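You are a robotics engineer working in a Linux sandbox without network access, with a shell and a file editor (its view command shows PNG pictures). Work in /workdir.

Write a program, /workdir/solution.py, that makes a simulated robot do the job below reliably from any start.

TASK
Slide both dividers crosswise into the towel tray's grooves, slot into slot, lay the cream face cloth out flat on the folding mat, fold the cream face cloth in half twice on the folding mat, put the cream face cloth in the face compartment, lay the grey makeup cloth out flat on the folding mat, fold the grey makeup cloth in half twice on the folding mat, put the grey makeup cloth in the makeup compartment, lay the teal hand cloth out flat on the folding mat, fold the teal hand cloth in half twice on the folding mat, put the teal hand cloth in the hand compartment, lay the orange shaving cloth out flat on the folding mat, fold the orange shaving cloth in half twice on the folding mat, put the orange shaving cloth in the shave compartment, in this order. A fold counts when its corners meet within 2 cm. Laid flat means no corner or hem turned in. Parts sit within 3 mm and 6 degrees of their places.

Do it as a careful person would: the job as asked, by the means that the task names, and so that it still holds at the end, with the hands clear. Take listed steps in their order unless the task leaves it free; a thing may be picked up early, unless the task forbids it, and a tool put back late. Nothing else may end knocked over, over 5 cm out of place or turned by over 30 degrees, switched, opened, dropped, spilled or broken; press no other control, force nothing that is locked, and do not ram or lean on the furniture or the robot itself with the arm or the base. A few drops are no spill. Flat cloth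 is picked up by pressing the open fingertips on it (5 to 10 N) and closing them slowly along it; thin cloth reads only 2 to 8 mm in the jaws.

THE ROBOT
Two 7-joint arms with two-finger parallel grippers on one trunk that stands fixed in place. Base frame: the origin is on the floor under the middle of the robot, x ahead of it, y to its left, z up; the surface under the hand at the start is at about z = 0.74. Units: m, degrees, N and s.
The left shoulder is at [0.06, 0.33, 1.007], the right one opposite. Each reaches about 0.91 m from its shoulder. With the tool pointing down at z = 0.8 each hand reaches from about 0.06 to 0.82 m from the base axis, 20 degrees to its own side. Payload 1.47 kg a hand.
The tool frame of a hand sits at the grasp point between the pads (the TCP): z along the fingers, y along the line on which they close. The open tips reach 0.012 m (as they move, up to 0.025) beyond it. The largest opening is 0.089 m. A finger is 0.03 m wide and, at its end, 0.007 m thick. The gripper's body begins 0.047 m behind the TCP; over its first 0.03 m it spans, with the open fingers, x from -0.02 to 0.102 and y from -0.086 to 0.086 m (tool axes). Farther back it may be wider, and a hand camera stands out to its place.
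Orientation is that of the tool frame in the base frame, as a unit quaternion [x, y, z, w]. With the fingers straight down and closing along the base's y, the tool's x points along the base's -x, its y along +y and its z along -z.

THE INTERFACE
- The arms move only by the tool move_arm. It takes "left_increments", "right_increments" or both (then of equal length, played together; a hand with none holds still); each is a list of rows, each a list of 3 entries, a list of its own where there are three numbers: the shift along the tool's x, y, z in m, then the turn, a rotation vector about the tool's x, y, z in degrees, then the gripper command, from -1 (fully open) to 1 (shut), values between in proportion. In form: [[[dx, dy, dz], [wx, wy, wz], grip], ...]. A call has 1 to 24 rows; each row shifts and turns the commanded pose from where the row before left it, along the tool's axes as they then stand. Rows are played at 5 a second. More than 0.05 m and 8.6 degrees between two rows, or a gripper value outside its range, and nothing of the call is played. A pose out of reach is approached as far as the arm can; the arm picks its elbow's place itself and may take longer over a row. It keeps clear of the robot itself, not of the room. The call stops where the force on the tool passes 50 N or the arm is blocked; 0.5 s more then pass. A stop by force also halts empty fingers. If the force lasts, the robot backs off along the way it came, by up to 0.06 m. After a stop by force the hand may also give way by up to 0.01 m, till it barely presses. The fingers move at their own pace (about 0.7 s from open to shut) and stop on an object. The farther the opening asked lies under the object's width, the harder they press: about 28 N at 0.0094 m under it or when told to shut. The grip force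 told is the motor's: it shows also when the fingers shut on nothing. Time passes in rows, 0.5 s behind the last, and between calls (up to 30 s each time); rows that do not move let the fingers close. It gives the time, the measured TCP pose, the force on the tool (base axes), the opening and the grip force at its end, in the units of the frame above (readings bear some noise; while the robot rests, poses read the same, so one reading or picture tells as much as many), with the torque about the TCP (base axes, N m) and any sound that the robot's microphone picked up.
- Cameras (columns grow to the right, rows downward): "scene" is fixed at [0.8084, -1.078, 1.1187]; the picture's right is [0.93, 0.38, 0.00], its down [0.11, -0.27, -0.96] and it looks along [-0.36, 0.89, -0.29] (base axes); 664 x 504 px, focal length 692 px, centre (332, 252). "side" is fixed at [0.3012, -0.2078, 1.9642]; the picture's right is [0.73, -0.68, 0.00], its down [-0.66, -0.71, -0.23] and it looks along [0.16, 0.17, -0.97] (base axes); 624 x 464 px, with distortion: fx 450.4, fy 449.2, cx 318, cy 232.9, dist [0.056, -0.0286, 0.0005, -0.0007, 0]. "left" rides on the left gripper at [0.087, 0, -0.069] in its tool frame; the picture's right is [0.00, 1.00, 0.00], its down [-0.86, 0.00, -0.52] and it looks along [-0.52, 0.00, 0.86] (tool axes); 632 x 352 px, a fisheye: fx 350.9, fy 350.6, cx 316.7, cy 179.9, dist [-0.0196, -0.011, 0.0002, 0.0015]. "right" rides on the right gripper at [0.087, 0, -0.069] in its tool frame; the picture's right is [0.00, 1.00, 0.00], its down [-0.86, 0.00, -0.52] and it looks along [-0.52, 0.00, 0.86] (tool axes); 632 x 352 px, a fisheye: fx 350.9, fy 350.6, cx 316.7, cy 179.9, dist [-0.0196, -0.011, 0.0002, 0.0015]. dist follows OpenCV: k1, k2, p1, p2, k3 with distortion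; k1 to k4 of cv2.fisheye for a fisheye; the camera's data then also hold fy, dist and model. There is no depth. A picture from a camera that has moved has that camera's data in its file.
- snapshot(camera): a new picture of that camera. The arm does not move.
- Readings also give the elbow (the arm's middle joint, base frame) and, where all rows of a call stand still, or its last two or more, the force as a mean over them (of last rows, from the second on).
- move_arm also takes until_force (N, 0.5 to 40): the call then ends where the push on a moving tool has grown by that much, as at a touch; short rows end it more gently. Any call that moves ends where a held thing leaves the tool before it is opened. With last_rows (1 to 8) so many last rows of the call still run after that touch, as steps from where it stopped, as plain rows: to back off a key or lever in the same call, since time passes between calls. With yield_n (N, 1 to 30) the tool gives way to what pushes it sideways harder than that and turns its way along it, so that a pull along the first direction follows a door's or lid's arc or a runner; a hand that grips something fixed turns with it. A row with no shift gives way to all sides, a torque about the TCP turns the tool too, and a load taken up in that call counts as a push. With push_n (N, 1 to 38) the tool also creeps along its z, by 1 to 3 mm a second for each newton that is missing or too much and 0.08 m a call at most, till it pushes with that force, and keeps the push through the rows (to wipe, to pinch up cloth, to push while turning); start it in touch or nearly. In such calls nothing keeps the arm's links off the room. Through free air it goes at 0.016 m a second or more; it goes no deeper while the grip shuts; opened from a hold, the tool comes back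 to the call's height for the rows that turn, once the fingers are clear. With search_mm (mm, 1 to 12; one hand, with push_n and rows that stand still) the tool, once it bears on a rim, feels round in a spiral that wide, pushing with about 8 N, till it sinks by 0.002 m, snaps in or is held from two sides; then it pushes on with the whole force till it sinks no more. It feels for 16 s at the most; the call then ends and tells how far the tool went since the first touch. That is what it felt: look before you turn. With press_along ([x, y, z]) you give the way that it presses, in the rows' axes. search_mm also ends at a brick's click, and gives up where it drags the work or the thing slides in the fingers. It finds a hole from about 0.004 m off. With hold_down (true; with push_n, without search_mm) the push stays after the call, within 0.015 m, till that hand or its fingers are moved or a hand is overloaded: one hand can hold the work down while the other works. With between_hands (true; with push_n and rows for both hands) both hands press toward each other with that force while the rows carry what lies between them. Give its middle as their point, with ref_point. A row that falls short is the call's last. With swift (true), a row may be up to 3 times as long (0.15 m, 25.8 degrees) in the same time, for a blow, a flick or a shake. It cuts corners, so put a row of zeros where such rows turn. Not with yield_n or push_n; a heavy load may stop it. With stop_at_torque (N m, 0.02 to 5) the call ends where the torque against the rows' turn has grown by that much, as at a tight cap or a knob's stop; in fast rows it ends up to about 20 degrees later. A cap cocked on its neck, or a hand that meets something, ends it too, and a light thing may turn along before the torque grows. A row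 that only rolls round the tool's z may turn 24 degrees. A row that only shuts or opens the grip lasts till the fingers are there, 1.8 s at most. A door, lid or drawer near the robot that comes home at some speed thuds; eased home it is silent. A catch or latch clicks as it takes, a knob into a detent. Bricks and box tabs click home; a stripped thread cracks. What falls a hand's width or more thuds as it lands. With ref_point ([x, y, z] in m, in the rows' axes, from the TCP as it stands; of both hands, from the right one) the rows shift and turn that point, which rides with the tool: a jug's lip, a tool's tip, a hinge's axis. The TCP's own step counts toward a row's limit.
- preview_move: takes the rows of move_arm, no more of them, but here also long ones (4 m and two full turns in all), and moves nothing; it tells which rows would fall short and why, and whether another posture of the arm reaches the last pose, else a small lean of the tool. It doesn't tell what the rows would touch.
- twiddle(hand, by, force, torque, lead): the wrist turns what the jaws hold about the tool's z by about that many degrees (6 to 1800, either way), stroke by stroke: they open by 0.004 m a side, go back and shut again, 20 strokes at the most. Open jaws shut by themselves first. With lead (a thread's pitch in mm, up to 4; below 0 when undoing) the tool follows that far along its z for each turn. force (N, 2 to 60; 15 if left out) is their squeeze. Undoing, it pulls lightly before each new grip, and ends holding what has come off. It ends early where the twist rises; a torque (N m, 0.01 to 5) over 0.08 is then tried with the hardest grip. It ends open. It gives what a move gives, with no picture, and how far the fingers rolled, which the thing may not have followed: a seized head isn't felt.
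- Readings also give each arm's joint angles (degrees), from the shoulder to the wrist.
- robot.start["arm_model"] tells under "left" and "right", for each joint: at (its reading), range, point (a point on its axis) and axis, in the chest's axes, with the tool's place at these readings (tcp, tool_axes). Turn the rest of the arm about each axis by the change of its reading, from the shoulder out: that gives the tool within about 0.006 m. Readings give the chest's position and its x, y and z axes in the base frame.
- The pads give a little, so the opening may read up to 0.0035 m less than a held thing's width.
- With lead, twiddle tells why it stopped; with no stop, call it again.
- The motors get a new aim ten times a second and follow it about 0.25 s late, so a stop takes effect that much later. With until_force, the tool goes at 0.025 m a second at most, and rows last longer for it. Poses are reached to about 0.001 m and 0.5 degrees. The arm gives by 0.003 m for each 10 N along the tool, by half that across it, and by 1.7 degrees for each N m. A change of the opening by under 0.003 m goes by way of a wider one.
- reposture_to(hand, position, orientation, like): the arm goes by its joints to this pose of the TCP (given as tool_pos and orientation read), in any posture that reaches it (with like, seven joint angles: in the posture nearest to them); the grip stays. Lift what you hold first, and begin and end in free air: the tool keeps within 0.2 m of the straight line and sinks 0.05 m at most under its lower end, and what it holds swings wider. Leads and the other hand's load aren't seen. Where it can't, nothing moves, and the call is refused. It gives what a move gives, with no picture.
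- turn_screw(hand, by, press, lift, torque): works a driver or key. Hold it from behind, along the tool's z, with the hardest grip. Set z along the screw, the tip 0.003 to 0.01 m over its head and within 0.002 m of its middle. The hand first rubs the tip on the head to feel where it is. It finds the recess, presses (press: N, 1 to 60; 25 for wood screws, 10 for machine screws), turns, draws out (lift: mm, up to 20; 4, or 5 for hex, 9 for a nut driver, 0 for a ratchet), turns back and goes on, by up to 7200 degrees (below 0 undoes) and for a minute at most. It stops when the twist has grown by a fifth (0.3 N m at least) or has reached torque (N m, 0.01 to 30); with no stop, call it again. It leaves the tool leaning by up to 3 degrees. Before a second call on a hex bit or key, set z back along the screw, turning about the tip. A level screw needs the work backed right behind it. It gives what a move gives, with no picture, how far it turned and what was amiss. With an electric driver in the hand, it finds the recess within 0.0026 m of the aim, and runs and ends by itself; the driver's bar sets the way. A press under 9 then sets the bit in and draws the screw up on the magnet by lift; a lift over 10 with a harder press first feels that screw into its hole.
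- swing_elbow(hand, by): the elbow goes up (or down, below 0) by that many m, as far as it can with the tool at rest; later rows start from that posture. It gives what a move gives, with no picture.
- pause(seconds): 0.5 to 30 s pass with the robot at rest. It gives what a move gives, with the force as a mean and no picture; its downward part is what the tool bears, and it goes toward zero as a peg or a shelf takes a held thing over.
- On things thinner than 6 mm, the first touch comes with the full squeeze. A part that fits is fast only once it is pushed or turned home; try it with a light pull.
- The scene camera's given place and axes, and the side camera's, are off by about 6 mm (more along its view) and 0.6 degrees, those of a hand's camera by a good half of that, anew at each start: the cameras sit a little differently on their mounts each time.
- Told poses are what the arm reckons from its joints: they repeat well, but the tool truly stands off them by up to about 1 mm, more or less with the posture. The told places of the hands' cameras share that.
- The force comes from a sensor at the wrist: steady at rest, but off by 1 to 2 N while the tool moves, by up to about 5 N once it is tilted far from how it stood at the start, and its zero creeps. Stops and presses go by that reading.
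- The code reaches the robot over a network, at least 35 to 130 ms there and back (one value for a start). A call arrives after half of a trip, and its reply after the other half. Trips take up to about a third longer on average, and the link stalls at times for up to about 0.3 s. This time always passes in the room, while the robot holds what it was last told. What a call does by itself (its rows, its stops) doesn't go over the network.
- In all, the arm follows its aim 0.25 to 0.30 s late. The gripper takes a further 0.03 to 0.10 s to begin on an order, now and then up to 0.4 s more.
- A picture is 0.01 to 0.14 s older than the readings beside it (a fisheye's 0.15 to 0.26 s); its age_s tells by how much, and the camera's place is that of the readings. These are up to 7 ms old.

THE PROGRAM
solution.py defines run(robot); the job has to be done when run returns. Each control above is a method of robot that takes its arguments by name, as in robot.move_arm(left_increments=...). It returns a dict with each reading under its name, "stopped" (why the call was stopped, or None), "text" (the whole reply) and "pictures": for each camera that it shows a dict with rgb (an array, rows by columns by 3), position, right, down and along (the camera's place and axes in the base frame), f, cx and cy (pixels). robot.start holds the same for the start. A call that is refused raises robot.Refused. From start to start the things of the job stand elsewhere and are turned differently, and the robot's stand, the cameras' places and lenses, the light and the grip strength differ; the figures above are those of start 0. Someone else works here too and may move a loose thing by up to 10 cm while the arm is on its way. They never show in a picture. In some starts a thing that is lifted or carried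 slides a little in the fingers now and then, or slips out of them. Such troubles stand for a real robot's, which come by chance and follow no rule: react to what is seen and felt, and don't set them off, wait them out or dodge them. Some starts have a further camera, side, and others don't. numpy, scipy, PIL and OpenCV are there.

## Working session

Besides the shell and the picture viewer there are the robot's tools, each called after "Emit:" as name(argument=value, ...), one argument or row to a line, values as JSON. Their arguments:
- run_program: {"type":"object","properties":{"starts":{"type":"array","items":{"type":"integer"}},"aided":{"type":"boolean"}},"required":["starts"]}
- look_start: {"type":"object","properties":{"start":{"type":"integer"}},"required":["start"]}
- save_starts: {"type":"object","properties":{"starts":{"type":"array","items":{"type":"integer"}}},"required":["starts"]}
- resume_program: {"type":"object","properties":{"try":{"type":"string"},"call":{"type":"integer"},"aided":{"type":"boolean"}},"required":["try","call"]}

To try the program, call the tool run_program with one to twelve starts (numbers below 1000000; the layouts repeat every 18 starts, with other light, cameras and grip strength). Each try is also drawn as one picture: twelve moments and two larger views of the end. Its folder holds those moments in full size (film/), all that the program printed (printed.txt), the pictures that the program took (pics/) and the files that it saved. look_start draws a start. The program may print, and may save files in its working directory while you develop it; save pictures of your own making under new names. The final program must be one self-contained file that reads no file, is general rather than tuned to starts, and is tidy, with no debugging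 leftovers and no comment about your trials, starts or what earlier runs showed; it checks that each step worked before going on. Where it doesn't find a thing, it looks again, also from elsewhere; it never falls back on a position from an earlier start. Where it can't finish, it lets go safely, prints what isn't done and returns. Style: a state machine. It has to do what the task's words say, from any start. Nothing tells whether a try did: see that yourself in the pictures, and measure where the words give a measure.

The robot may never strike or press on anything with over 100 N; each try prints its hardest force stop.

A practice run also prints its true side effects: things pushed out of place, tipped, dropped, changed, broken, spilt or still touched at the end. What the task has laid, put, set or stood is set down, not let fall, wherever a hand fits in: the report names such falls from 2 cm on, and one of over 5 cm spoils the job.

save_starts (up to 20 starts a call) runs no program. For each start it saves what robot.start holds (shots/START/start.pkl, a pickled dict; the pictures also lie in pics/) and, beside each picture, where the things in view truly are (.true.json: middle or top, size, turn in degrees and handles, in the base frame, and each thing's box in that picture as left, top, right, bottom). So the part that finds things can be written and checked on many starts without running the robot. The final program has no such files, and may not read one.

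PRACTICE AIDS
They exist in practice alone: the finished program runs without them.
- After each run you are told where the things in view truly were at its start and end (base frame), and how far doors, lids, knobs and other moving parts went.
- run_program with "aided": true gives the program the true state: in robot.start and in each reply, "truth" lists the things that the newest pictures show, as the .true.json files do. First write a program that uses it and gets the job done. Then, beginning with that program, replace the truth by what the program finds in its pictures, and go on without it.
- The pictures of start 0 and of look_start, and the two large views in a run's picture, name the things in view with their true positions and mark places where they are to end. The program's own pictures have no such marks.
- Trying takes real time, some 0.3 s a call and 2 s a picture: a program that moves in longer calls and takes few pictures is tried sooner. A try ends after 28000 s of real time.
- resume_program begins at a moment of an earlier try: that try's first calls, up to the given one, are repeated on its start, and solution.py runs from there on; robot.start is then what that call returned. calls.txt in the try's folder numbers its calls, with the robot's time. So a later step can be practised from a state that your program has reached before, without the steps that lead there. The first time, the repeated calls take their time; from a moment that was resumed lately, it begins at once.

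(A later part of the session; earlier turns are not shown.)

```bash
cd /workdir; cat src/a_head.py src/b_motion.py
```

```text
"""Fits the two dividers into the towel tray, then lays out, folds and stows the four cloths."""
from collections import Counter
from enum import Enum, auto

import cv2
import numpy as np
from scipy import ndimage, optimize
from scipy.spatial.transform import Rotation

HANDS = ("left", "right")
SIDE = {"left": 1, "right": -1}
FULL_OPEN = 0.089
TABLE_Z, MAT_Z, FLOOR_Z, RIM_Z, DIVIDER_Z = 0.740, 0.743, 0.745, 0.780, 0.789
CLEAR_Z = 0.85
SLABS = {"mat": ((0.1495, 0.1845), MAT_Z), "tray": ((0.1865, 0.1765), RIM_Z)}
SURFACES = {"mat": ("mat",), "tray": ("tray", "wall")}
DIVIDERS = {"short": 0.334, "long": 0.354}
DIVIDER_HEIGHT, GRIP_DEPTH = 0.045, 0.021
GRIP_OFFSET = {"short": 0.0, "long": 0.025}
DIP_OFFSETS = ((-0.0025, 0.0), (-0.0025, 0.003), (-0.0025, -0.003), (0.001, 0.0), (-0.006, 0.0))
CLOTH_SIDE = 0.255
COMPARTMENTS = {"cream": "face", "grey": "makeup", "teal": "hand", "orange": "shave"}

# Colours relative to the table: log brightness, red over green, yellow over blue.
TONES = {
    "table": (-0.10, 0.00, 0.00), "mat": (-0.80, -0.11, -0.28), "tray": (-0.45, 0.22, 0.45),
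    "cream": (-0.10, 0.03, 0.115), "grey": (-0.50, -0.025, -0.135), "teal": (-0.55, -0.67, -0.41),
    "orange": (-0.75, 0.55, 0.80), "wall": (-1.30, 0.37, 0.79), "divider": (-1.30, 0.19, 0.06),
}


class Trouble(Exception):
    """A step that cannot be completed."""


class Interrupted(Exception):
    """A move that ended early, as when a held thing slips out."""


def unit(v):
    v = np.asarray(v, float)
    return v / (np.linalg.norm(v) + 1e-12)


def heading(v):
    return float(np.degrees(np.arctan2(v[1], v[0])))


def direction(degrees):
    return np.array([np.cos(np.radians(degrees)), np.sin(np.radians(degrees))])


def left_of(v):
    return np.array([-v[1], v[0]])


def wrap(degrees, period=360.0):
    return (degrees + period / 2) % period - period / 2


def distance(a, b):
    return float(np.linalg.norm(np.asarray(a) - np.asarray(b)))


def lifted(xy, z):
    return np.concatenate([xy, np.full(np.shape(xy)[:-1] + (1,), z)], -1)


def other(hand):
    return "right" if hand == "left" else "left"


# ---------------------------------------------------------------- motion

def pose(xy, z, az, width, lean=(0.0, 0.0)):
    """A hand's state: fingertip place, azimuth of its camera side, lean of the fingers (degrees toward x, y), opening."""
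    return np.array([xy[0], xy[1], z, az, lean[0], lean[1], width], float)


def changed(p, xy=None, z=None, az=None, width=None, lean=None):
    return pose(p[:2] if xy is None else xy, p[2] if z is None else z, p[3] if az is None else az,
                p[6] if width is None else width, p[4:6] if lean is None else lean)


def shifted(p, xy=(0.0, 0.0), z=0.0, **others):
    return changed(p, xy=p[:2] + xy, z=p[2] + z, **others)


def backed(p, by):
    """The pose drawn back along its fingers."""
    return p - np.r_[rotation_of(p).apply([0, 0, by]), 0, 0, 0, 0]


def rotation_of(p):
    return Rotation.from_rotvec([p[5], -p[4], 0], degrees=True) * Rotation.from_euler("xz", [180, p[3]], degrees=True)


def tip_reach(width):
    """How far the fingertips stand beyond the TCP; they swing on links of 55 mm."""
    return np.sqrt(0.055 ** 2 - (width / 2 - 0.009) ** 2) - 0.030


def tcp_of(p):
    return p[:3] - rotation_of(p).apply([0, 0, tip_reach(p[6])])


def grip_command(width):
    return float(np.clip(1 - 2 * width / FULL_OPEN, -1, 1))


class Arm:
    """Kinematics of one arm."""

    def __init__(self, start, hand):
        model = start["arm_model"][hand]
        axes, origin = np.array(start["chest axes"]).T, np.array(start["chest position"])
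        self.at, self.range = np.array(model["at"]), np.array(model["range"])
        self.points = np.array(model["point"]) @ axes.T + origin
        self.axes = np.array([unit(axes @ a) for a in model["axis"]])
        self.tcp = axes @ model["tcp"] + origin
        self.tool = Rotation.from_matrix(axes @ np.array(model["tool_axes"]).T).as_matrix()
        self.shoulder = self.points[0, :2]

    def forward(self, joints):
        turn, shift, points, axes = np.eye(3), np.zeros(3), [], []
        steps = Rotation.from_rotvec(self.axes * np.radians(joints - self.at)[:, None]).as_matrix()
        for point, axis, step in zip(self.points, self.axes, steps):
            points.append(turn @ point + shift)
            axes.append(turn @ axis)
            shift, turn = shift + turn @ (point - step @ point), turn @ step
        return turn @ self.tcp + shift, turn @ self.tool, np.array(points), np.array(axes)

    def posture(self, p):
        """Joint angles that reach a pose with the elbow up and the wrist near the middle of its range."""
        goal = rotation_of(p).as_matrix()
        rest = np.array([self.outward(p[:2]) * self.axes[0, 2], 10, 0, 100, 0, 70, 0])
        joints = rest.copy()
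        for i in range(60):
            tcp, tool, points, axes = self.forward(joints)
            error = np.r_[tcp_of(p) - tcp, 0.3 * Rotation.from_matrix(goal @ tool.T).as_rotvec()]
            jac = np.vstack([np.cross(axes, tcp - points).T, 0.3 * axes.T])
            inverse = jac.T @ np.linalg.inv(jac @ jac.T + 1e-4 * np.eye(6))
            step = np.degrees(inverse @ error)
            if i < 45:
                step += (np.eye(7) - inverse @ jac) @ ((rest - joints) * [0.1, 0.02, 0.2, 0.02, 0.05, 0.05, 0.02])
            step *= min(1.0, 15 / (np.abs(step).max() + 1e-9))
            joints = np.clip(joints + step, self.range[:, 0] + 5, self.range[:, 1] - 5)
        return joints

    def outward(self, xy):
        return heading(np.asarray(xy) - self.shoulder)

    def azimuth(self, xy, az, period=360.0):
        """The azimuth equal to az (up to the period) that is nearest to the middle of the wrist's range."""
        return self.outward(xy) + wrap(az - self.outward(xy), period)

    def lean(self, xy):
        """The lean of the fingers that the arm needs to reach a place on the table."""
        radius = distance(xy, self.shoulder)
        return unit(xy - self.shoulder) * np.degrees((radius - np.clip(radius, 0.19, 0.710)) / 0.25)

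    def overhead(self, xy, z, az=None, lean=28.0):
        """A pose from which the camera looks down on a place."""
        az = self.outward(xy) if az is None else az
        place = xy - 0.04 * direction(az)
        limit = 0.69 + 0.25 * np.sin(np.radians(lean)) * (direction(az) @ unit(place - self.shoulder))
        place = self.shoulder + unit(place - self.shoulder) * np.clip(distance(place, self.shoulder), 0.22, limit)
        return pose(place, z, az, FULL_OPEN, lean * direction(az))


class Hands:
    """Moves both hands along straight legs between poses and keeps track of what was commanded."""

    def __init__(self, robot):
        self.robot, self.reading = robot, robot.start
        self.arms = {hand: Arm(robot.start, hand) for hand in HANDS}
        self.at = {}
        for hand in HANDS:
            self.resync(hand, 0.0 if self.width(hand) < 0.015 else self.width(hand))

    def width(self, hand):
        return self.reading[hand + "_grip_width"]

    def force(self, hand):
        return np.array(self.reading[hand + "_force"])

    def position(self, hand):
        return self.reading[hand + "_tool_pos"] + self.rotation(hand).apply([0, 0, tip_reach(self.width(hand))])

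    def rotation(self, hand):
        return Rotation.from_quat(self.reading[hand + "_orientation"])

    def measured(self, hand):
        place, turn = self.position(hand), self.rotation(hand)
        fingers = turn.apply([0, 0, 1])
        lean = unit(fingers[:2]) * np.degrees(np.arctan2(np.linalg.norm(fingers[:2]), -fingers[2]))
        upright = Rotation.from_rotvec([lean[1], -lean[0], 0], degrees=True).inv() * turn
        az = self.arms[hand].azimuth(place[:2], heading(upright.apply([1, 0, 0])))
        return pose(place, place[2], az, self.width(hand), lean)

    def resync(self, hand, width):
        self.at[hand] = changed(self.measured(hand), width=width)

    def reposture(self, hand, goal):
        self.reading = self.robot.reposture_to(
            hand=hand, position=tcp_of(goal).tolist(), orientation=rotation_of(goal).as_quat().tolist(),
            like=self.arms[hand].posture(goal).tolist())
        self.at[hand] = changed(goal, width=self.at[hand][6])

    def travel(self, **goals):
        """Brings hands to their goals by way of the free air above the things on the table."""
        legs = [{hand: changed(p, z=max(p[2], CLEAR_Z)) for hand, p in goals.items()}]
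        if min(self.at[hand][2] for hand in goals) < CLEAR_Z - 0.01:
            legs.insert(0, {hand: changed(self.at[hand], z=max(self.at[hand][2], CLEAR_Z)) for hand in goals})
        self.move(*legs, dict(goals, step=0.04), goals, swift=True)
        for hand, goal in goals.items():
            if not self.arrived(hand, goal):
                self.move({hand: changed(self.at[hand], z=max(self.at[hand][2], CLEAR_Z + 0.06))})
                self.reposture(hand, changed(goal, z=max(goal[2], CLEAR_Z + 0.06)))
                self.move({hand: goal})
            self.resync(hand, goal[6])

    def arrived(self, hand, goal):
        return (distance(self.reading[hand + "_tool_pos"], tcp_of(goal)) < 0.006
                and (self.rotation(hand) * rotation_of(goal).inv()).magnitude() < np.radians(4))

    def move(self, *legs, **options):
        """Each leg maps hands to poses; "step" is its pace in m a row and "rows" its least length.

        Returns whether the whole way was played."""
        used = [hand for hand in HANDS if any(hand in leg for leg in legs)]
        pace, turn_pace = (0.07, 20.0) if options.get("swift") else (0.046, 8.2)
        track = {hand: [self.at[hand]] for hand in used}
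        for leg in legs:
            spans = {hand: leg.get(hand, track[hand][-1]) - track[hand][-1] for hand in used}
            count = int(np.ceil(max([leg.get("rows", 1)] + [max(
                np.linalg.norm(s[:3]) / leg.get("step", pace),
                (np.linalg.norm(s[3:6]) + 0.3 * min(abs(s[3]), np.linalg.norm(s[4:6]))) / turn_pace)
                for s in spans.values()])))
            for hand in used:
                first = track[hand][-1]
                track[hand] += [first + spans[hand] * (k + 1) / count for k in range(count)]
        for begin in range(0, len(track[used[0]]) - 1, 24):
            if not self.play({hand: track[hand][begin:begin + 25] for hand in used}, options):
                return False
        return True

    def carry(self, *legs, **options):
        if not self.move(*legs, **options):
            raise Interrupted

    def play(self, track, options):
        rows = {}
        for hand, poses in track.items():
            turns = [rotation_of(p) for p in poses]
            rows[hand + "_increments"] = [
                [ra.inv().apply(tcp_of(b) - tcp_of(a)).round(6).tolist(),
                 (ra.inv() * rb).as_rotvec(degrees=True).round(4).tolist(), grip_command(b[6])]
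                for a, b, ra, rb in zip(poses, poses[1:], turns, turns[1:])]
        self.reading = self.robot.move_arm(**rows, **options)
        whole = not self.reading["stopped"] and not any("out of reach" in key for key in self.reading)
        for hand, poses in track.items():
            self.at[hand] = poses[-1]
            if not whole:
                self.resync(hand, poses[-1][6])
            elif "push_n" in options:
                fingers = rotation_of(poses[-1]).apply([0, 0, 1])
                crept = (self.position(hand) - poses[-1][:3] - 0.0003 * self.force(hand)) @ fingers
                self.at[hand] = poses[-1] + np.r_[crept * fingers, 0, 0, 0, 0]
        return whole
```

```bash
cd /workdir; cat src/g_job.py
```

```text
# ---------------------------------------------------------------- the job

T = dict(f1_short=0.0125, f1_z=0.008, f1_lean=0, f2_from_open=0.05, f2_short=0.04, f2_z=0.016, f2_lean=20, f2_high=0.85,
         st_step=0.010, st_deep=0.030, st_land=0.045, st_end=0.040, st_lean=0)


SURVEY_POSES = {"left": pose((0.5, 0.27), 1.17, 0, FULL_OPEN, (28, 0)), "right": pose((0.5, -0.33), 1.17, 0, FULL_OPEN, (28, 0))}
LOOK_SHIFTS = ((0.0, 0.0), (-0.08, 0.15), (-0.08, -0.15), (0.08, 0.0))


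class State(Enum):
    SURVEY = auto()
    TAKE_DIVIDER = auto()
    INSERT_DIVIDER = auto()
    SEAT_DIVIDER = auto()
    FIND_CLOTH = auto()
    DRAW_OUT = auto()
    OPEN_UP = auto()
    INSPECT = auto()
    SPREAD = auto()
    FOLD_ONCE = auto()
    FOLD_AGAIN = auto()
    STOW = auto()
    RECOVER = auto()
    REVIEW = auto()
    DONE = auto()


class Job:
    """The state machine: each state has a method of its name, which returns the next state."""

    def __init__(self, robot):
        self.robot = robot
        self.hands = Hands(robot)
        self.arms = self.hands.arms
        self.eyes = Eyes(robot, self.hands)
        self.todo = list(DIVIDERS) + list(COMPARTMENTS)
        self.visits = Counter()
        self.quarters, self.places = {}, {}
        self.jams = self.pivoted = 0
        self.rack = self.cloth = self.corners = self.pair = None

    @property
    def item(self):
        return self.todo[0]

    @property
    def mat(self):
        return self.eyes.slabs["mat"]

    @property
    def tray(self):
        return self.eyes.slabs["tray"]

    def run(self):
        state = State.SURVEY
        try:
            while state is not State.DONE:
                state = self.step(state)
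        except (Trouble, self.robot.Refused) as reason:
            print("Not done:", ", ".join(self.todo), "-", reason)
        self.withdraw()

    def step(self, state):
        key = state, len(self.todo)
        self.visits[key] += 1
        if self.visits[key] > (30 if state is State.INSPECT else 12):
            raise Trouble(f"no success at the step {state.name.lower()}")
        try:
            return getattr(self, state.name.lower())()
        except Interrupted:
            return State.RECOVER

    def tries(self, state):
        return self.visits[state, len(self.todo)]

    def next_item(self):
        self.todo.pop(0)
        if not self.todo:
            return State.REVIEW
        return State.TAKE_DIVIDER if self.item in DIVIDERS else State.FIND_CLOTH

    def withdraw(self):
        self.hands.travel(**{hand: self.aside(hand) for hand in HANDS})

    # ------------------------------------------------------------ looking

    def aside(self, hand):
        """Where a hand waits while the other one works on the mat."""
        return pose(self.mat.at(0.02, 0.42 * SIDE[hand]), 1.03, 60 * SIDE[hand], FULL_OPEN)

    def look_at_table(self, shift=(0.0, 0.0)):
        return self.eyes.look(*HANDS, **{hand: shifted(SURVEY_POSES[hand], shift) for hand in HANDS})

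    def look_at_mat(self):
        return self.eyes.look(*HANDS, **{hand: pose(self.mat.at(0, 0.125 * side), MAT_Z + 0.335, 90 * side,
                                                    FULL_OPEN, (0, 8 * side)) for hand, side in SIDE.items()})

    def above_tray(self, az):
        return self.arms["right"].overhead(self.tray.centre + 0.02 * direction(az), 1.04, az, 25)

    def look_at_tray(self, az, width=FULL_OPEN, **others):
        """Measures the tray from above with the right hand's camera, following it if it was moved."""
        for _ in range(4):
            before = self.tray.centre
            view, = self.eyes.look("right", right=changed(self.above_tray(az), width=width), **others)
            if self.eyes.update("tray", [view]) and distance(before, self.tray.centre) < 0.02:
                return view
        raise Trouble("the tray isn't in sight")

    def beside_tray(self):
        """A pose from which the left hand's camera watches the tray."""
        return pose(self.tray.centre + (0, 0.30), 1.0, 90, FULL_OPEN, (0, -22))

    def tray_moved(self):
        misfit, seen = fit_slab(self.tray, "tray", [self.eyes.snap("left")])
        return misfit > 0.005 or distance(seen.centre, self.tray.centre) > 0.01 or abs(seen.yaw - self.tray.yaw) > 2

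    def survey(self):
        for hand in sorted(HANDS, key=lambda h: SIDE[h] * self.hands.at[h][1]):
            self.hands.reposture(hand, SURVEY_POSES[hand])
        views = self.look_at_table(LOOK_SHIFTS[(self.tries(State.SURVEY) - 1) % len(LOOK_SHIFTS)])
        if not all(self.eyes.update(name, views, afresh=True) for name in SLABS):
            return State.SURVEY
        views += self.look_at_mat()
        views += self.eyes.look(*HANDS, left=self.arms["left"].overhead(self.mat.centre, 1.0, -80),
                                right=self.above_tray(-90))
        views += self.eyes.look("right", left=self.beside_tray(), right=self.above_tray(0))
        for az in (90, 150 + self.arms["right"].outward(self.tray.centre)):
            views += self.eyes.look("right", right=self.above_tray(az))
        self.eyes.update("tray", views[-4:], afresh=True)
        self.eyes.calibrate(views)
        if any(fit_slab(slab, name, views)[0] > 0.003 for name, slab in self.eyes.slabs.items()):
            return State.SURVEY
        self.eyes.mark_table()
        self.quarters = read_labels(views[-3], self.tray)
        self.rack = self.eyes.spot_dividers(views[:2])
        self.note_cloths(views[:2])
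        return State.TAKE_DIVIDER

    def note_cloths(self, views):
        grid = table_grid(0.76)
        rgb = composite(views, grid)
        for colour in COMPARTMENTS:
            blob = grid.blob(shows(rgb, colour) & (self.eyes.table.outside(grid.xy) < -0.01), 0.04)
            self.places[colour] = grid.xy[blob].mean(0) if blob.any() else None

    # ------------------------------------------------------------ dividers

    def groove_azimuth(self):
        """The hand's azimuth along the grooves of the divider whose turn it is."""
        return self.arms["right"].azimuth(self.tray.centre, self.tray.yaw + 90 * (self.item == "short") + 35, 180) - 35

    def take_divider(self):
        arm, hands = self.arms["right"], self.hands
        self.look_at_tray(self.groove_azimuth(), left=self.beside_tray())
        centre, yaw = self.rack
        view, = self.eyes.look("right", right=arm.overhead(centre, 0.93, arm.azimuth(centre, yaw + 90, 180), 31))
        divider = find_divider(view, DIVIDERS[self.item], centre, lambda xy: self.tray.outside(xy) > 0.003)
        if divider is None:
            shift = LOOK_SHIFTS[(self.tries(State.TAKE_DIVIDER) - 1) % len(LOOK_SHIFTS)]
            self.rack = self.eyes.spot_dividers(self.look_at_table(shift))
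            return State.TAKE_DIVIDER
        az = arm.azimuth(divider.centre, divider.yaw + 35, 180) - 35
        place = divider.centre - GRIP_OFFSET[self.item] * direction(az)
        grip = pose(place, DIVIDER_Z - GRIP_DEPTH, az, 0.019, arm.lean(place))
        hands.travel(right=backed(grip, 0.035))
        if not hands.move(dict(right=grip, step=0.005), until_force=5):
            return State.TAKE_DIVIDER
        hands.move(dict(right=changed(grip, width=0), rows=2))
        if not 0.002 < hands.width("right") < 0.009:
            hands.move(dict(right=grip))
            return State.TAKE_DIVIDER
        hands.carry(dict(right=backed(hands.at["right"], 0.03), step=0.01),
                    dict(right=changed(hands.at["right"], z=0.84), step=0.025))
        self.jams = self.pivoted = 0
        return State.INSERT_DIVIDER

    def insert_divider(self):
        """Dips one end into its groove, slides it against the wall, and then lets the other end down."""
        hands, az, half = self.hands, self.groove_azimuth(), DIVIDERS[self.item] / 2
        along, across = direction(az), direction(az + 90)
        ahead, aside = DIP_OFFSETS[self.jams % len(DIP_OFFSETS)]

        def holding(ahead, z, pitch):
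            """The pose that puts the divider's leading lower corner so far ahead of its seat, at this height."""
            p = pose(self.tray.centre + (half + ahead) * along + aside * across, z, az, 0, -pitch * along)
            p[:3] -= rotation_of(p).apply([half + GRIP_OFFSET[self.item], 0, DIVIDER_HEIGHT - GRIP_DEPTH])
            return changed(p, lean=-(pitch + self.pivoted) * along)

        def jammed(pitch):
            """Draws the divider out again; where it jammed, it has pivoted in the fingers to the given pitch."""
            self.jams, self.pivoted = self.jams + 1, -hands.at["right"][4:6] @ along - pitch
            hands.carry(dict(right=changed(hands.at["right"], z=0.84), step=0.015))
            return State.INSERT_DIVIDER

        hover, dipped = holding(ahead, RIM_Z + 0.014, 5), RIM_Z - 0.02
        hands.carry(dict(right=hover), dict(right=hover))
        if self.tray_moved():
            self.look_at_tray(az, width=0)
            hands.travel(left=self.beside_tray())
            return State.INSERT_DIVIDER
        hands.resync("right", 0)
        free = np.array(hands.reading["right_ft_torque"])
        entered = hands.move(dict(right=hover), dict(right=holding(ahead, dipped, 5), step=0.005), until_force=5)
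        torque = hands.reading["right_ft_torque"] - free
        self.note("dip", entered, torque[:2] @ across, torque[2])
        if not entered or torque[:2] @ across < -0.2:
            return jammed(-2 * entered)
        aside += 0.001 * torque[2] / half
        hands.move(dict(right=holding(ahead + 0.001, dipped, 5)), dict(right=holding(ahead + 0.007, dipped, 5), step=0.001),
                   until_force=2.5)
        ahead = (hands.position("right")[:2] - holding(0, 0, 5)[:2]) @ along
        self.note("wall", ahead, hands.force("right"))
        entered = hands.move(dict(right=holding(ahead - 0.0007, dipped, 5)),
                             dict(right=holding(ahead + 0.001, dipped, 0), step=0.003), until_force=6)
        self.note("level", entered, hands.reading["right_ft_torque"] - free)
        if not entered:
            return jammed(6)
        hands.move(dict(right=holding(ahead + 0.001, FLOOR_Z - 0.001, 0), step=0.004), until_force=8)
        self.note("down", hands.position("right")[2], hands.reading["right_ft_torque"] - free)
        hands.move(dict(right=changed(hands.at["right"], width=0.02)))
        return State.SEAT_DIVIDER

    def note(self, *what):
        pass

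    def seat_divider(self):
        """Presses the divider home near both ends, which also measures its height, and looks at it."""
        hands, az = self.hands, self.groove_azimuth()
        heights = []
        hands.move(dict(right=changed(hands.at["right"], z=DIVIDER_Z + 0.025), step=0.02))
        for side in (1, -1):
            over = pose(self.tray.centre + 0.11 * side * direction(az), DIVIDER_Z + 0.025, az, 0)
            hands.move(dict(right=changed(hands.at["right"], z=over[2])), dict(right=over, rows=3))
            hands.move(dict(right=changed(over, z=DIVIDER_Z - 0.006), step=0.004), until_force=6)
            heights.append(hands.position("right")[2] - DIVIDER_Z)
        view = self.look_at_tray(0)
        seen = find_divider(view, DIVIDERS[self.item], self.tray.centre, lambda xy: self.tray.outside(xy) < 0)
        self.note("seat", np.round(heights, 4), seen and (seen.centre - self.tray.centre, seen.yaw))
        return self.next_item()

    # ------------------------------------------------------------ gripping cloth

    def holds(self, hand):
        return self.hands.at[hand][6] == 0 and self.hands.width(hand) > 0.0008

    def pinch(self, **poses):
        """Presses the open fingertips on the cloth and closes them along it."""
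        hands = self.hands
        start = {hand: backed(p, 0.010) for hand, p in poses.items()}
        hands.travel(**start)
        hands.move(dict(start, rows=3), dict({h: changed(p, az=p[3] + 1.5, width=0) for h, p in start.items()}, rows=5),
                   dict({h: changed(p, width=0) for h, p in start.items()}, rows=3), push_n=7)
        self.note("pinch", *[hands.width(hand) for hand in poses])
        if not all(self.holds(hand) for hand in poses):
            raise Interrupted

    def scoop(self, hand, edge, inward, depth, thickness):
        """Takes all layers at an edge: one fingertip presses on them while the other closes in from the mat."""
        def closing(share):
            width = (depth + 0.008) * share
            gap = max(width, 1.7 * thickness)
            return pose(edge + inward * (depth - gap / 2), MAT_Z + thickness / 2 + 0.004, az, width,
                        inward * np.degrees(np.arcsin(thickness / (gap + 0.007))))

        hands, az = self.hands, self.arms[hand].azimuth(edge, heading(inward) + 90, 180)
        hands.travel(**{hand: closing(1), other(hand): self.aside(other(hand))})
        hands.move({hand: closing(1), "rows": 4}, *[{hand: closing(s)} for s in np.linspace(0.88, 0, 8)],
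                   {hand: closing(0), "rows": 3}, push_n=7)
        self.note("scoop", hands.width(hand))
        if not self.holds(hand):
            raise Interrupted

    def let_go(self, holding, outward, width=0.02, sweep=0.035):
        """Opens a little and strokes outward, which turns the held hem out."""
        at = {hand: self.hands.at[hand] for hand in holding}
        self.hands.move(dict({h: shifted(p, z=0.004, width=width) for h, p in at.items()}, rows=2),
                        dict({h: shifted(p, sweep * outward, 0.008, width=width) for h, p in at.items()}, step=0.01),
                        dict({h: shifted(p, 1.15 * sweep * outward, 0.06, width=width) for h, p in at.items()}, step=0.03))

    def lay_down(self, span, length):
        """Lifts the cloth by both hands till it hangs free, and draws it down across the mat, away from the robot."""
        hands, mat = self.hands, self.mat
        first = dict(hands.at)
        line = first["left"][:2] - first["right"][:2]
        turn = wrap(mat.yaw + 90 - heading(line))
        begin = mat.local((first["left"][:2] + first["right"][:2]) / 2)

        def both(middle, height, share=1.0, **pace):
            reach = direction(heading(line) + turn * share) * np.interp(share, (0, 1), (np.linalg.norm(line), span)) / 2
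            places = {hand: mat.at(middle) + side * reach for hand, side in SIDE.items()}
            return dict({hand: pose(xy, MAT_Z + height, first[hand][3] + turn * share, 0, first[hand][4:6] * (1 - share))
                         for hand, xy in places.items()}, **pace)

        hands.carry(*[both(begin + ((-0.05, 0) - begin) * s, 0.22 * s, s * s) for s in (0.2, 0.4, 0.6, 0.8, 1.0)],
                    both((-0.19, 0), 0.27), both((-0.19, 0), 0.27))
        end = length - 0.135
        hands.carry(both((end - 0.035, 0), 0.06, step=0.035), both((end, 0), 0.012, step=0.025))
        self.let_go(HANDS, mat.axes[0])

    def recover(self):
        """Sets down on the mat whatever is still held after a broken-off move."""
        holding = [hand for hand in HANDS if self.holds(hand)]
        if self.item in DIVIDERS:
            if holding:
                return State.INSERT_DIVIDER
            raise Trouble("the divider slipped out of the fingers")
        hands = self.hands
        raised = [hand for hand in holding if hands.at[hand][2] > MAT_Z + 0.04]
        if len(raised) == 2:
            self.lay_down(distance(hands.at["left"][:2], hands.at["right"][:2]), 0.23)
        elif raised:
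            hands.travel(**{other(raised[0]): self.aside(other(raised[0]))})
            self.trail(raised[0], hands.at[raised[0]][3])
            return State.OPEN_UP
        else:
            self.let_go(HANDS, np.zeros(2), width=0.035)
        return State.FIND_CLOTH

    # ------------------------------------------------------------ laying out

    def find_cloth(self):
        """Looks down on the cloth where it was last seen, or else searches the table for it."""
        for shift in LOOK_SHIFTS:
            for height in (0.98, 1.02, 1.08):
                place = self.places[self.item]
                if place is None:
                    break
                hand = "left" if self.mat.local(place)[1] > 0 else "right"
                views = self.eyes.look(hand, **{hand: self.arms[hand].overhead(place, height),
                                                other(hand): self.aside(other(hand))})
                if self.see_cloth(views, place):
                    return State.DRAW_OUT
            self.note_cloths(self.look_at_table(shift))
        raise Trouble(f"the {self.item} cloth isn't in sight")

    def see_cloth(self, views, place):
        """Notes the cloth's outline and place; tells whether all that lies on the table is in sight."""
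        self.cloth = self.eyes.cloth(self.item, views, place)
        self.places[self.item] = self.cloth and self.cloth.centre
        return bool(self.cloth) and (self.eyes.table.outside(self.cloth.cut.reshape(-1, 2)) < -0.002).sum() < 60

    def draw_out(self):
        """Picks the cloth up by its plainest corner and trails it over the mat."""
        def worth(choice):
            corner, hand = choice
            lean = np.linalg.norm(self.arms[hand].lean(corner.tip))
            return (corner.merit - 0.012 * lean - (lean > 32) - (self.tray.outside(corner.tip) < 0.035)
                    + 0.02 * SIDE[hand] * np.sign(self.mat.local(corner.tip)[1]))

        corners = self.cloth.corners() or [Corner(self.cloth.points, self.cloth.points[:, 0].argmax())]
        corner, hand = max(((c, hand) for c in corners for hand in HANDS), key=worth)
        arm, place = self.arms[hand], corner.tip + 0.028 * corner.inward
        lean = arm.lean(place)
        az = arm.outward(place) if np.linalg.norm(lean) > 4 else arm.azimuth(place, heading(corner.inward), 180)
        self.note("corner", hand, corner.tip, round(corner.merit, 2), lean)
        if self.hands.at[other(hand)][3] != self.aside(other(hand))[3]:
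            self.hands.travel(**{other(hand): self.aside(other(hand))})
        self.pinch(**{hand: pose(place, self.ground(place), az, 0.035, lean)})
        over = self.cloth.centre + 0.4 * (self.mat.centre - self.cloth.centre)
        self.hands.carry({hand: changed(self.hands.at[hand], xy=(place + self.cloth.centre) / 2, z=0.95)},
                         {hand: changed(self.hands.at[hand], xy=over, z=1.13, lean=(0, 0))})
        self.trail(hand, az + self.mat.yaw - 90 * SIDE[hand] - heading(corner.inward))
        return State.OPEN_UP

    def ground(self, xy):
        return MAT_Z if self.mat.outside(xy) < 0.01 else TABLE_Z

    def trail(self, hand, az):
        """Draws the hanging cloth down along the mat toward the hand's own side; its lowest corner trails behind."""
        way = [(self.mat.at(-0.015, 0.04 + SIDE[hand] * y), MAT_Z + z) for y, z in ((-0.19, 0.39), (0.08, 0.06), (0.2, 0.03))]
        middle = self.arms[hand].outward(way[1][0])
        az = middle + np.clip(wrap(az - middle), -140, 140)
        self.hands.carry({hand: pose(*way[0], az, 0)}, swift=True)
        self.hands.carry(*[{hand: pose(xy, z, az, 0), "step": 0.04} for xy, z in way[1:]])
        self.places[self.item] = self.mat.at(0, 0.04)

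    def open_up(self):
        """The free hand takes the hem near the trailing corner; laid down by both, the cloth shows a whole edge."""
        holder = next(hand for hand in HANDS if self.hands.at[hand][6] == 0)
        hand, held = other(holder), self.hands.at[holder][:2]
        side = SIDE[hand]
        views = self.eyes.look(hand, **{hand: pose(held + 0.35 * side * self.mat.axes[1], 0.98, 90 * side, FULL_OPEN,
                                                   (0, 8 * side))})
        self.see_cloth(views, self.mat.centre)
        corners = [c for c in self.cloth.corners() if distance(c.tip, held) > 0.24] if self.cloth else []
        if not corners:
            self.let_go([holder], -side * self.mat.axes[1], sweep=0.01)
            return State.INSPECT
        corner = max(corners, key=lambda c: distance(c.tip, held) + 0.03 * c.merit)
        way = 1 if corner.on_length > corner.back_length else -1
        before, hem, after = np.take(self.cloth.points, corner.index + way * np.array([60, 72, 84]), 0, mode="wrap")
        place = hem + 0.018 * way * left_of(unit(after - before))
        self.note("hem", corner.tip, round(corner.angle), corner.on_length, corner.back_length, round(distance(corner.tip, held), 3))
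        az = 90 * side + wrap(heading(place - held) - 90 * side)
        self.pinch(**{hand: pose(place, self.ground(place), self.within_wrist(hand, place, az), 0.035)})
        self.lay_down(distance(place, held) - 0.005, 0.23)
        return State.INSPECT

    def within_wrist(self, hand, place, az):
        """The azimuth, or its opposite where the wrist can't turn so far."""
        turn = az - self.arms[hand].outward(place)
        return az if abs(turn) < 165 else az - 180 * np.sign(turn)

    def measure_on_mat(self):
        views = self.look_at_mat()
        before = self.mat.centre
        if self.eyes.update("mat", views) and distance(before, self.mat.centre) > 0.02:
            views = self.look_at_mat()
        return self.see_cloth(views, self.mat.centre)

    def rectangle(self):
        """Notes the cloth's corners (far left, near left, near right, far right); returns their sides and the stray."""
        corners, stray = self.cloth.quadrangle()
        self.corners = np.roll(corners, -int(self.mat.local(corners).sum(1).argmax()), 0)
        sides = np.linalg.norm(self.corners - np.roll(self.corners, -1, 0), axis=1)
        self.note("rect", self.mat.local(self.corners).round(3).tolist(), sides.round(3), round(stray, 4), round(self.cloth.area, 4))
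        return sides, stray

    def inspect(self):
        """Decides whether the cloth lies flat on the mat, can be spread by one edge, or has to be drawn out anew."""
        if not self.measure_on_mat():
            return State.FIND_CLOTH
        sides, stray = self.rectangle()
        askew = wrap(heading(self.corners[0] - self.corners[1]) - self.mat.yaw)
        if (stray < 0.008 and np.abs(sides - CLOTH_SIDE).max() < 0.011 and abs(askew) < 12
                and self.mat.outside(self.corners).max() < 0):
            return State.FOLD_ONCE
        self.pair = self.best_edge()
        return State.SPREAD if self.pair else State.DRAW_OUT

    def best_edge(self):
        """The two corners, in counter-clockwise order, that most likely have one whole hem between them."""
        best, corners = (0.12, None), self.cloth.corners()
        for a in corners:
            for b in corners:
                hem, chord = self.cloth.stretch(a.index, b.index), distance(a.tip, b.tip)
                if 0.215 < chord < CLOTH_SIDE + 0.012 and len(hem) < 290:
                    worth = (np.sqrt((a.merit + 0.03) * (b.merit + 0.03)) * np.exp(-((chord - CLOTH_SIDE) / 0.035) ** 2)
                             * (1 - 0.8 * self.mat.local((a.tip + b.tip) / 2)[0]))
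                    if worth > best[0] and min(self.tray.outside(a.tip), self.tray.outside(b.tip)) > 0.02:
                        best = worth, (a, b)
        self.note("edge", round(best[0], 2), best[1] and [c.tip for c in best[1]])
        return best[1]

    def spread(self):
        """Takes two neighbouring corners and lays the cloth down flat."""
        a, b = self.pair
        grips = [(a.tip + 0.022 * a.on + 0.012 * left_of(a.on), -a.on),
                 (b.tip + 0.022 * b.back - 0.012 * left_of(b.back), -b.back)]
        grips = dict(zip(HANDS, sorted(grips, key=lambda grip: -grip[0][1])))
        poses = {}
        for hand, (place, outward) in grips.items():
            az = self.within_wrist(hand, place, 90 * SIDE[hand] + wrap(heading(outward) - 90 * SIDE[hand]))
            poses[hand] = pose(place, self.ground(place), az, 0.026, self.arms[hand].lean(place))
        self.pinch(**poses)
        self.lay_down(max(distance(grips["left"][0], grips["right"][0]), CLOTH_SIDE - 0.052), CLOTH_SIDE - 0.028)
        return State.INSPECT

    # ------------------------------------------------------------ folding and stowing

    def fold_over(self, ends, height, lean, high=0.85):
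        """Carries the held hem over in an arch to the given places and lets it go there."""
        first = {hand: self.hands.at[hand] for hand in ends}
        ways = {hand: ends[hand] - first[hand][:2] for hand in ends}
        way = np.mean(list(ways.values()), 0)
        top = high * np.linalg.norm(way) / 2
        self.hands.carry(*[dict({hand: shifted(p, ways[hand] * share, z, lean=p[4:6] * (1 - share) - unit(way) * lean * share)
                                 for hand, p in first.items()}, step=0.025)
                           for share, z in ((0.4, top), (0.6, top), (1.0, height))])
        self.note("held")
        self.let_go(ends, unit(way))

    def fold_once(self):
        """Both hands bring the far corners onto the near ones."""
        far_left, near_left, near_right, far_right = self.corners
        poses, ends = {}, {}
        for hand, far, near in (("left", far_left, near_left), ("right", far_right, near_right)):
            outward, way = SIDE[hand] * unit(far_left - far_right), unit(near - far)
            poses[hand] = pose(far - 0.025 * outward + 0.010 * way, MAT_Z, heading(outward), 0.025)
            ends[hand] = near - 0.025 * outward - (0.010 + T["f1_short"]) * way
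        self.pinch(**poses)
        self.fold_over(ends, T["f1_z"], T["f1_lean"])
        if not self.measure_on_mat():
            return State.FIND_CLOTH
        sides, stray = self.rectangle()
        if stray > 0.02 or np.abs(sides - CLOTH_SIDE * np.array([0.5, 1, 0.5, 1])).max() > 0.02:
            return State.INSPECT
        return State.FOLD_AGAIN

    def fold_again(self):
        """The right hand brings the right end, both layers, onto the left end."""
        far_left, near_left, near_right, far_right = self.corners
        edge = near_right + T["f2_from_open"] * unit(far_right - near_right)
        goal = near_left + T["f2_from_open"] * unit(far_left - near_left)
        way = unit(goal - edge)
        self.scoop("right", edge, way, 0.028, 0.007)
        self.fold_over({"right": goal - T["f2_short"] / 2 * way}, T["f2_z"], T["f2_lean"], T["f2_high"])
        if not self.measure_on_mat():
            return State.FIND_CLOTH
        sides, stray = self.rectangle()
        if stray > 0.03 or np.abs(sides - CLOTH_SIDE / 2).max() > 0.03:
            return State.INSPECT
        return State.STOW

    def stow(self):
        """Takes the folded cloth by its last fold and lays it into its compartment."""
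        hands = self.hands
        far_left, near_left, near_right, far_right = self.corners
        edge = (near_right + far_right) / 2
        inward = left_of(unit(far_right - near_right))
        self.look_at_tray(0, left=self.aside("left"))
        self.scoop("right", edge, inward, T["st_deep"], T["st_step"])
        held = hands.at["right"]
        middle = self.tray.at(self.quarters[COMPARTMENTS[self.item]] * (self.tray.half / 2 - 0.0028))
        toward = direction(heading(inward) + wrap(self.tray.yaw - heading(inward), 90))

        def over(ahead, height, **pace):
            return dict(right=pose(middle + ahead * toward, FLOOR_Z + height,
                                   held[3] + wrap(heading(toward) - heading(inward)), 0, T["st_lean"] * toward), **pace)

        hands.carry(dict(right=shifted(held, 0.04 * inward, 0.09), step=0.025),
                    dict(right=shifted(held, 0.04 * inward, 0.18), step=0.03), over(T["st_land"] - 0.02, 0.18, step=0.04))
        self.note("hang")
        hands.carry(over(T["st_land"], 0.11, step=0.02), over(0, 0.075, step=0.02), over(-T["st_end"], 0.012, step=0.015))
        self.note("held")
        self.let_go(["right"], -toward, width=0.03, sweep=0.005)
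        view = self.look_at_tray(0)
        self.see_cloth([view], middle)
        return self.next_item()

    def review(self):
        return State.DONE


def run(robot):
    Job(robot).run()
```

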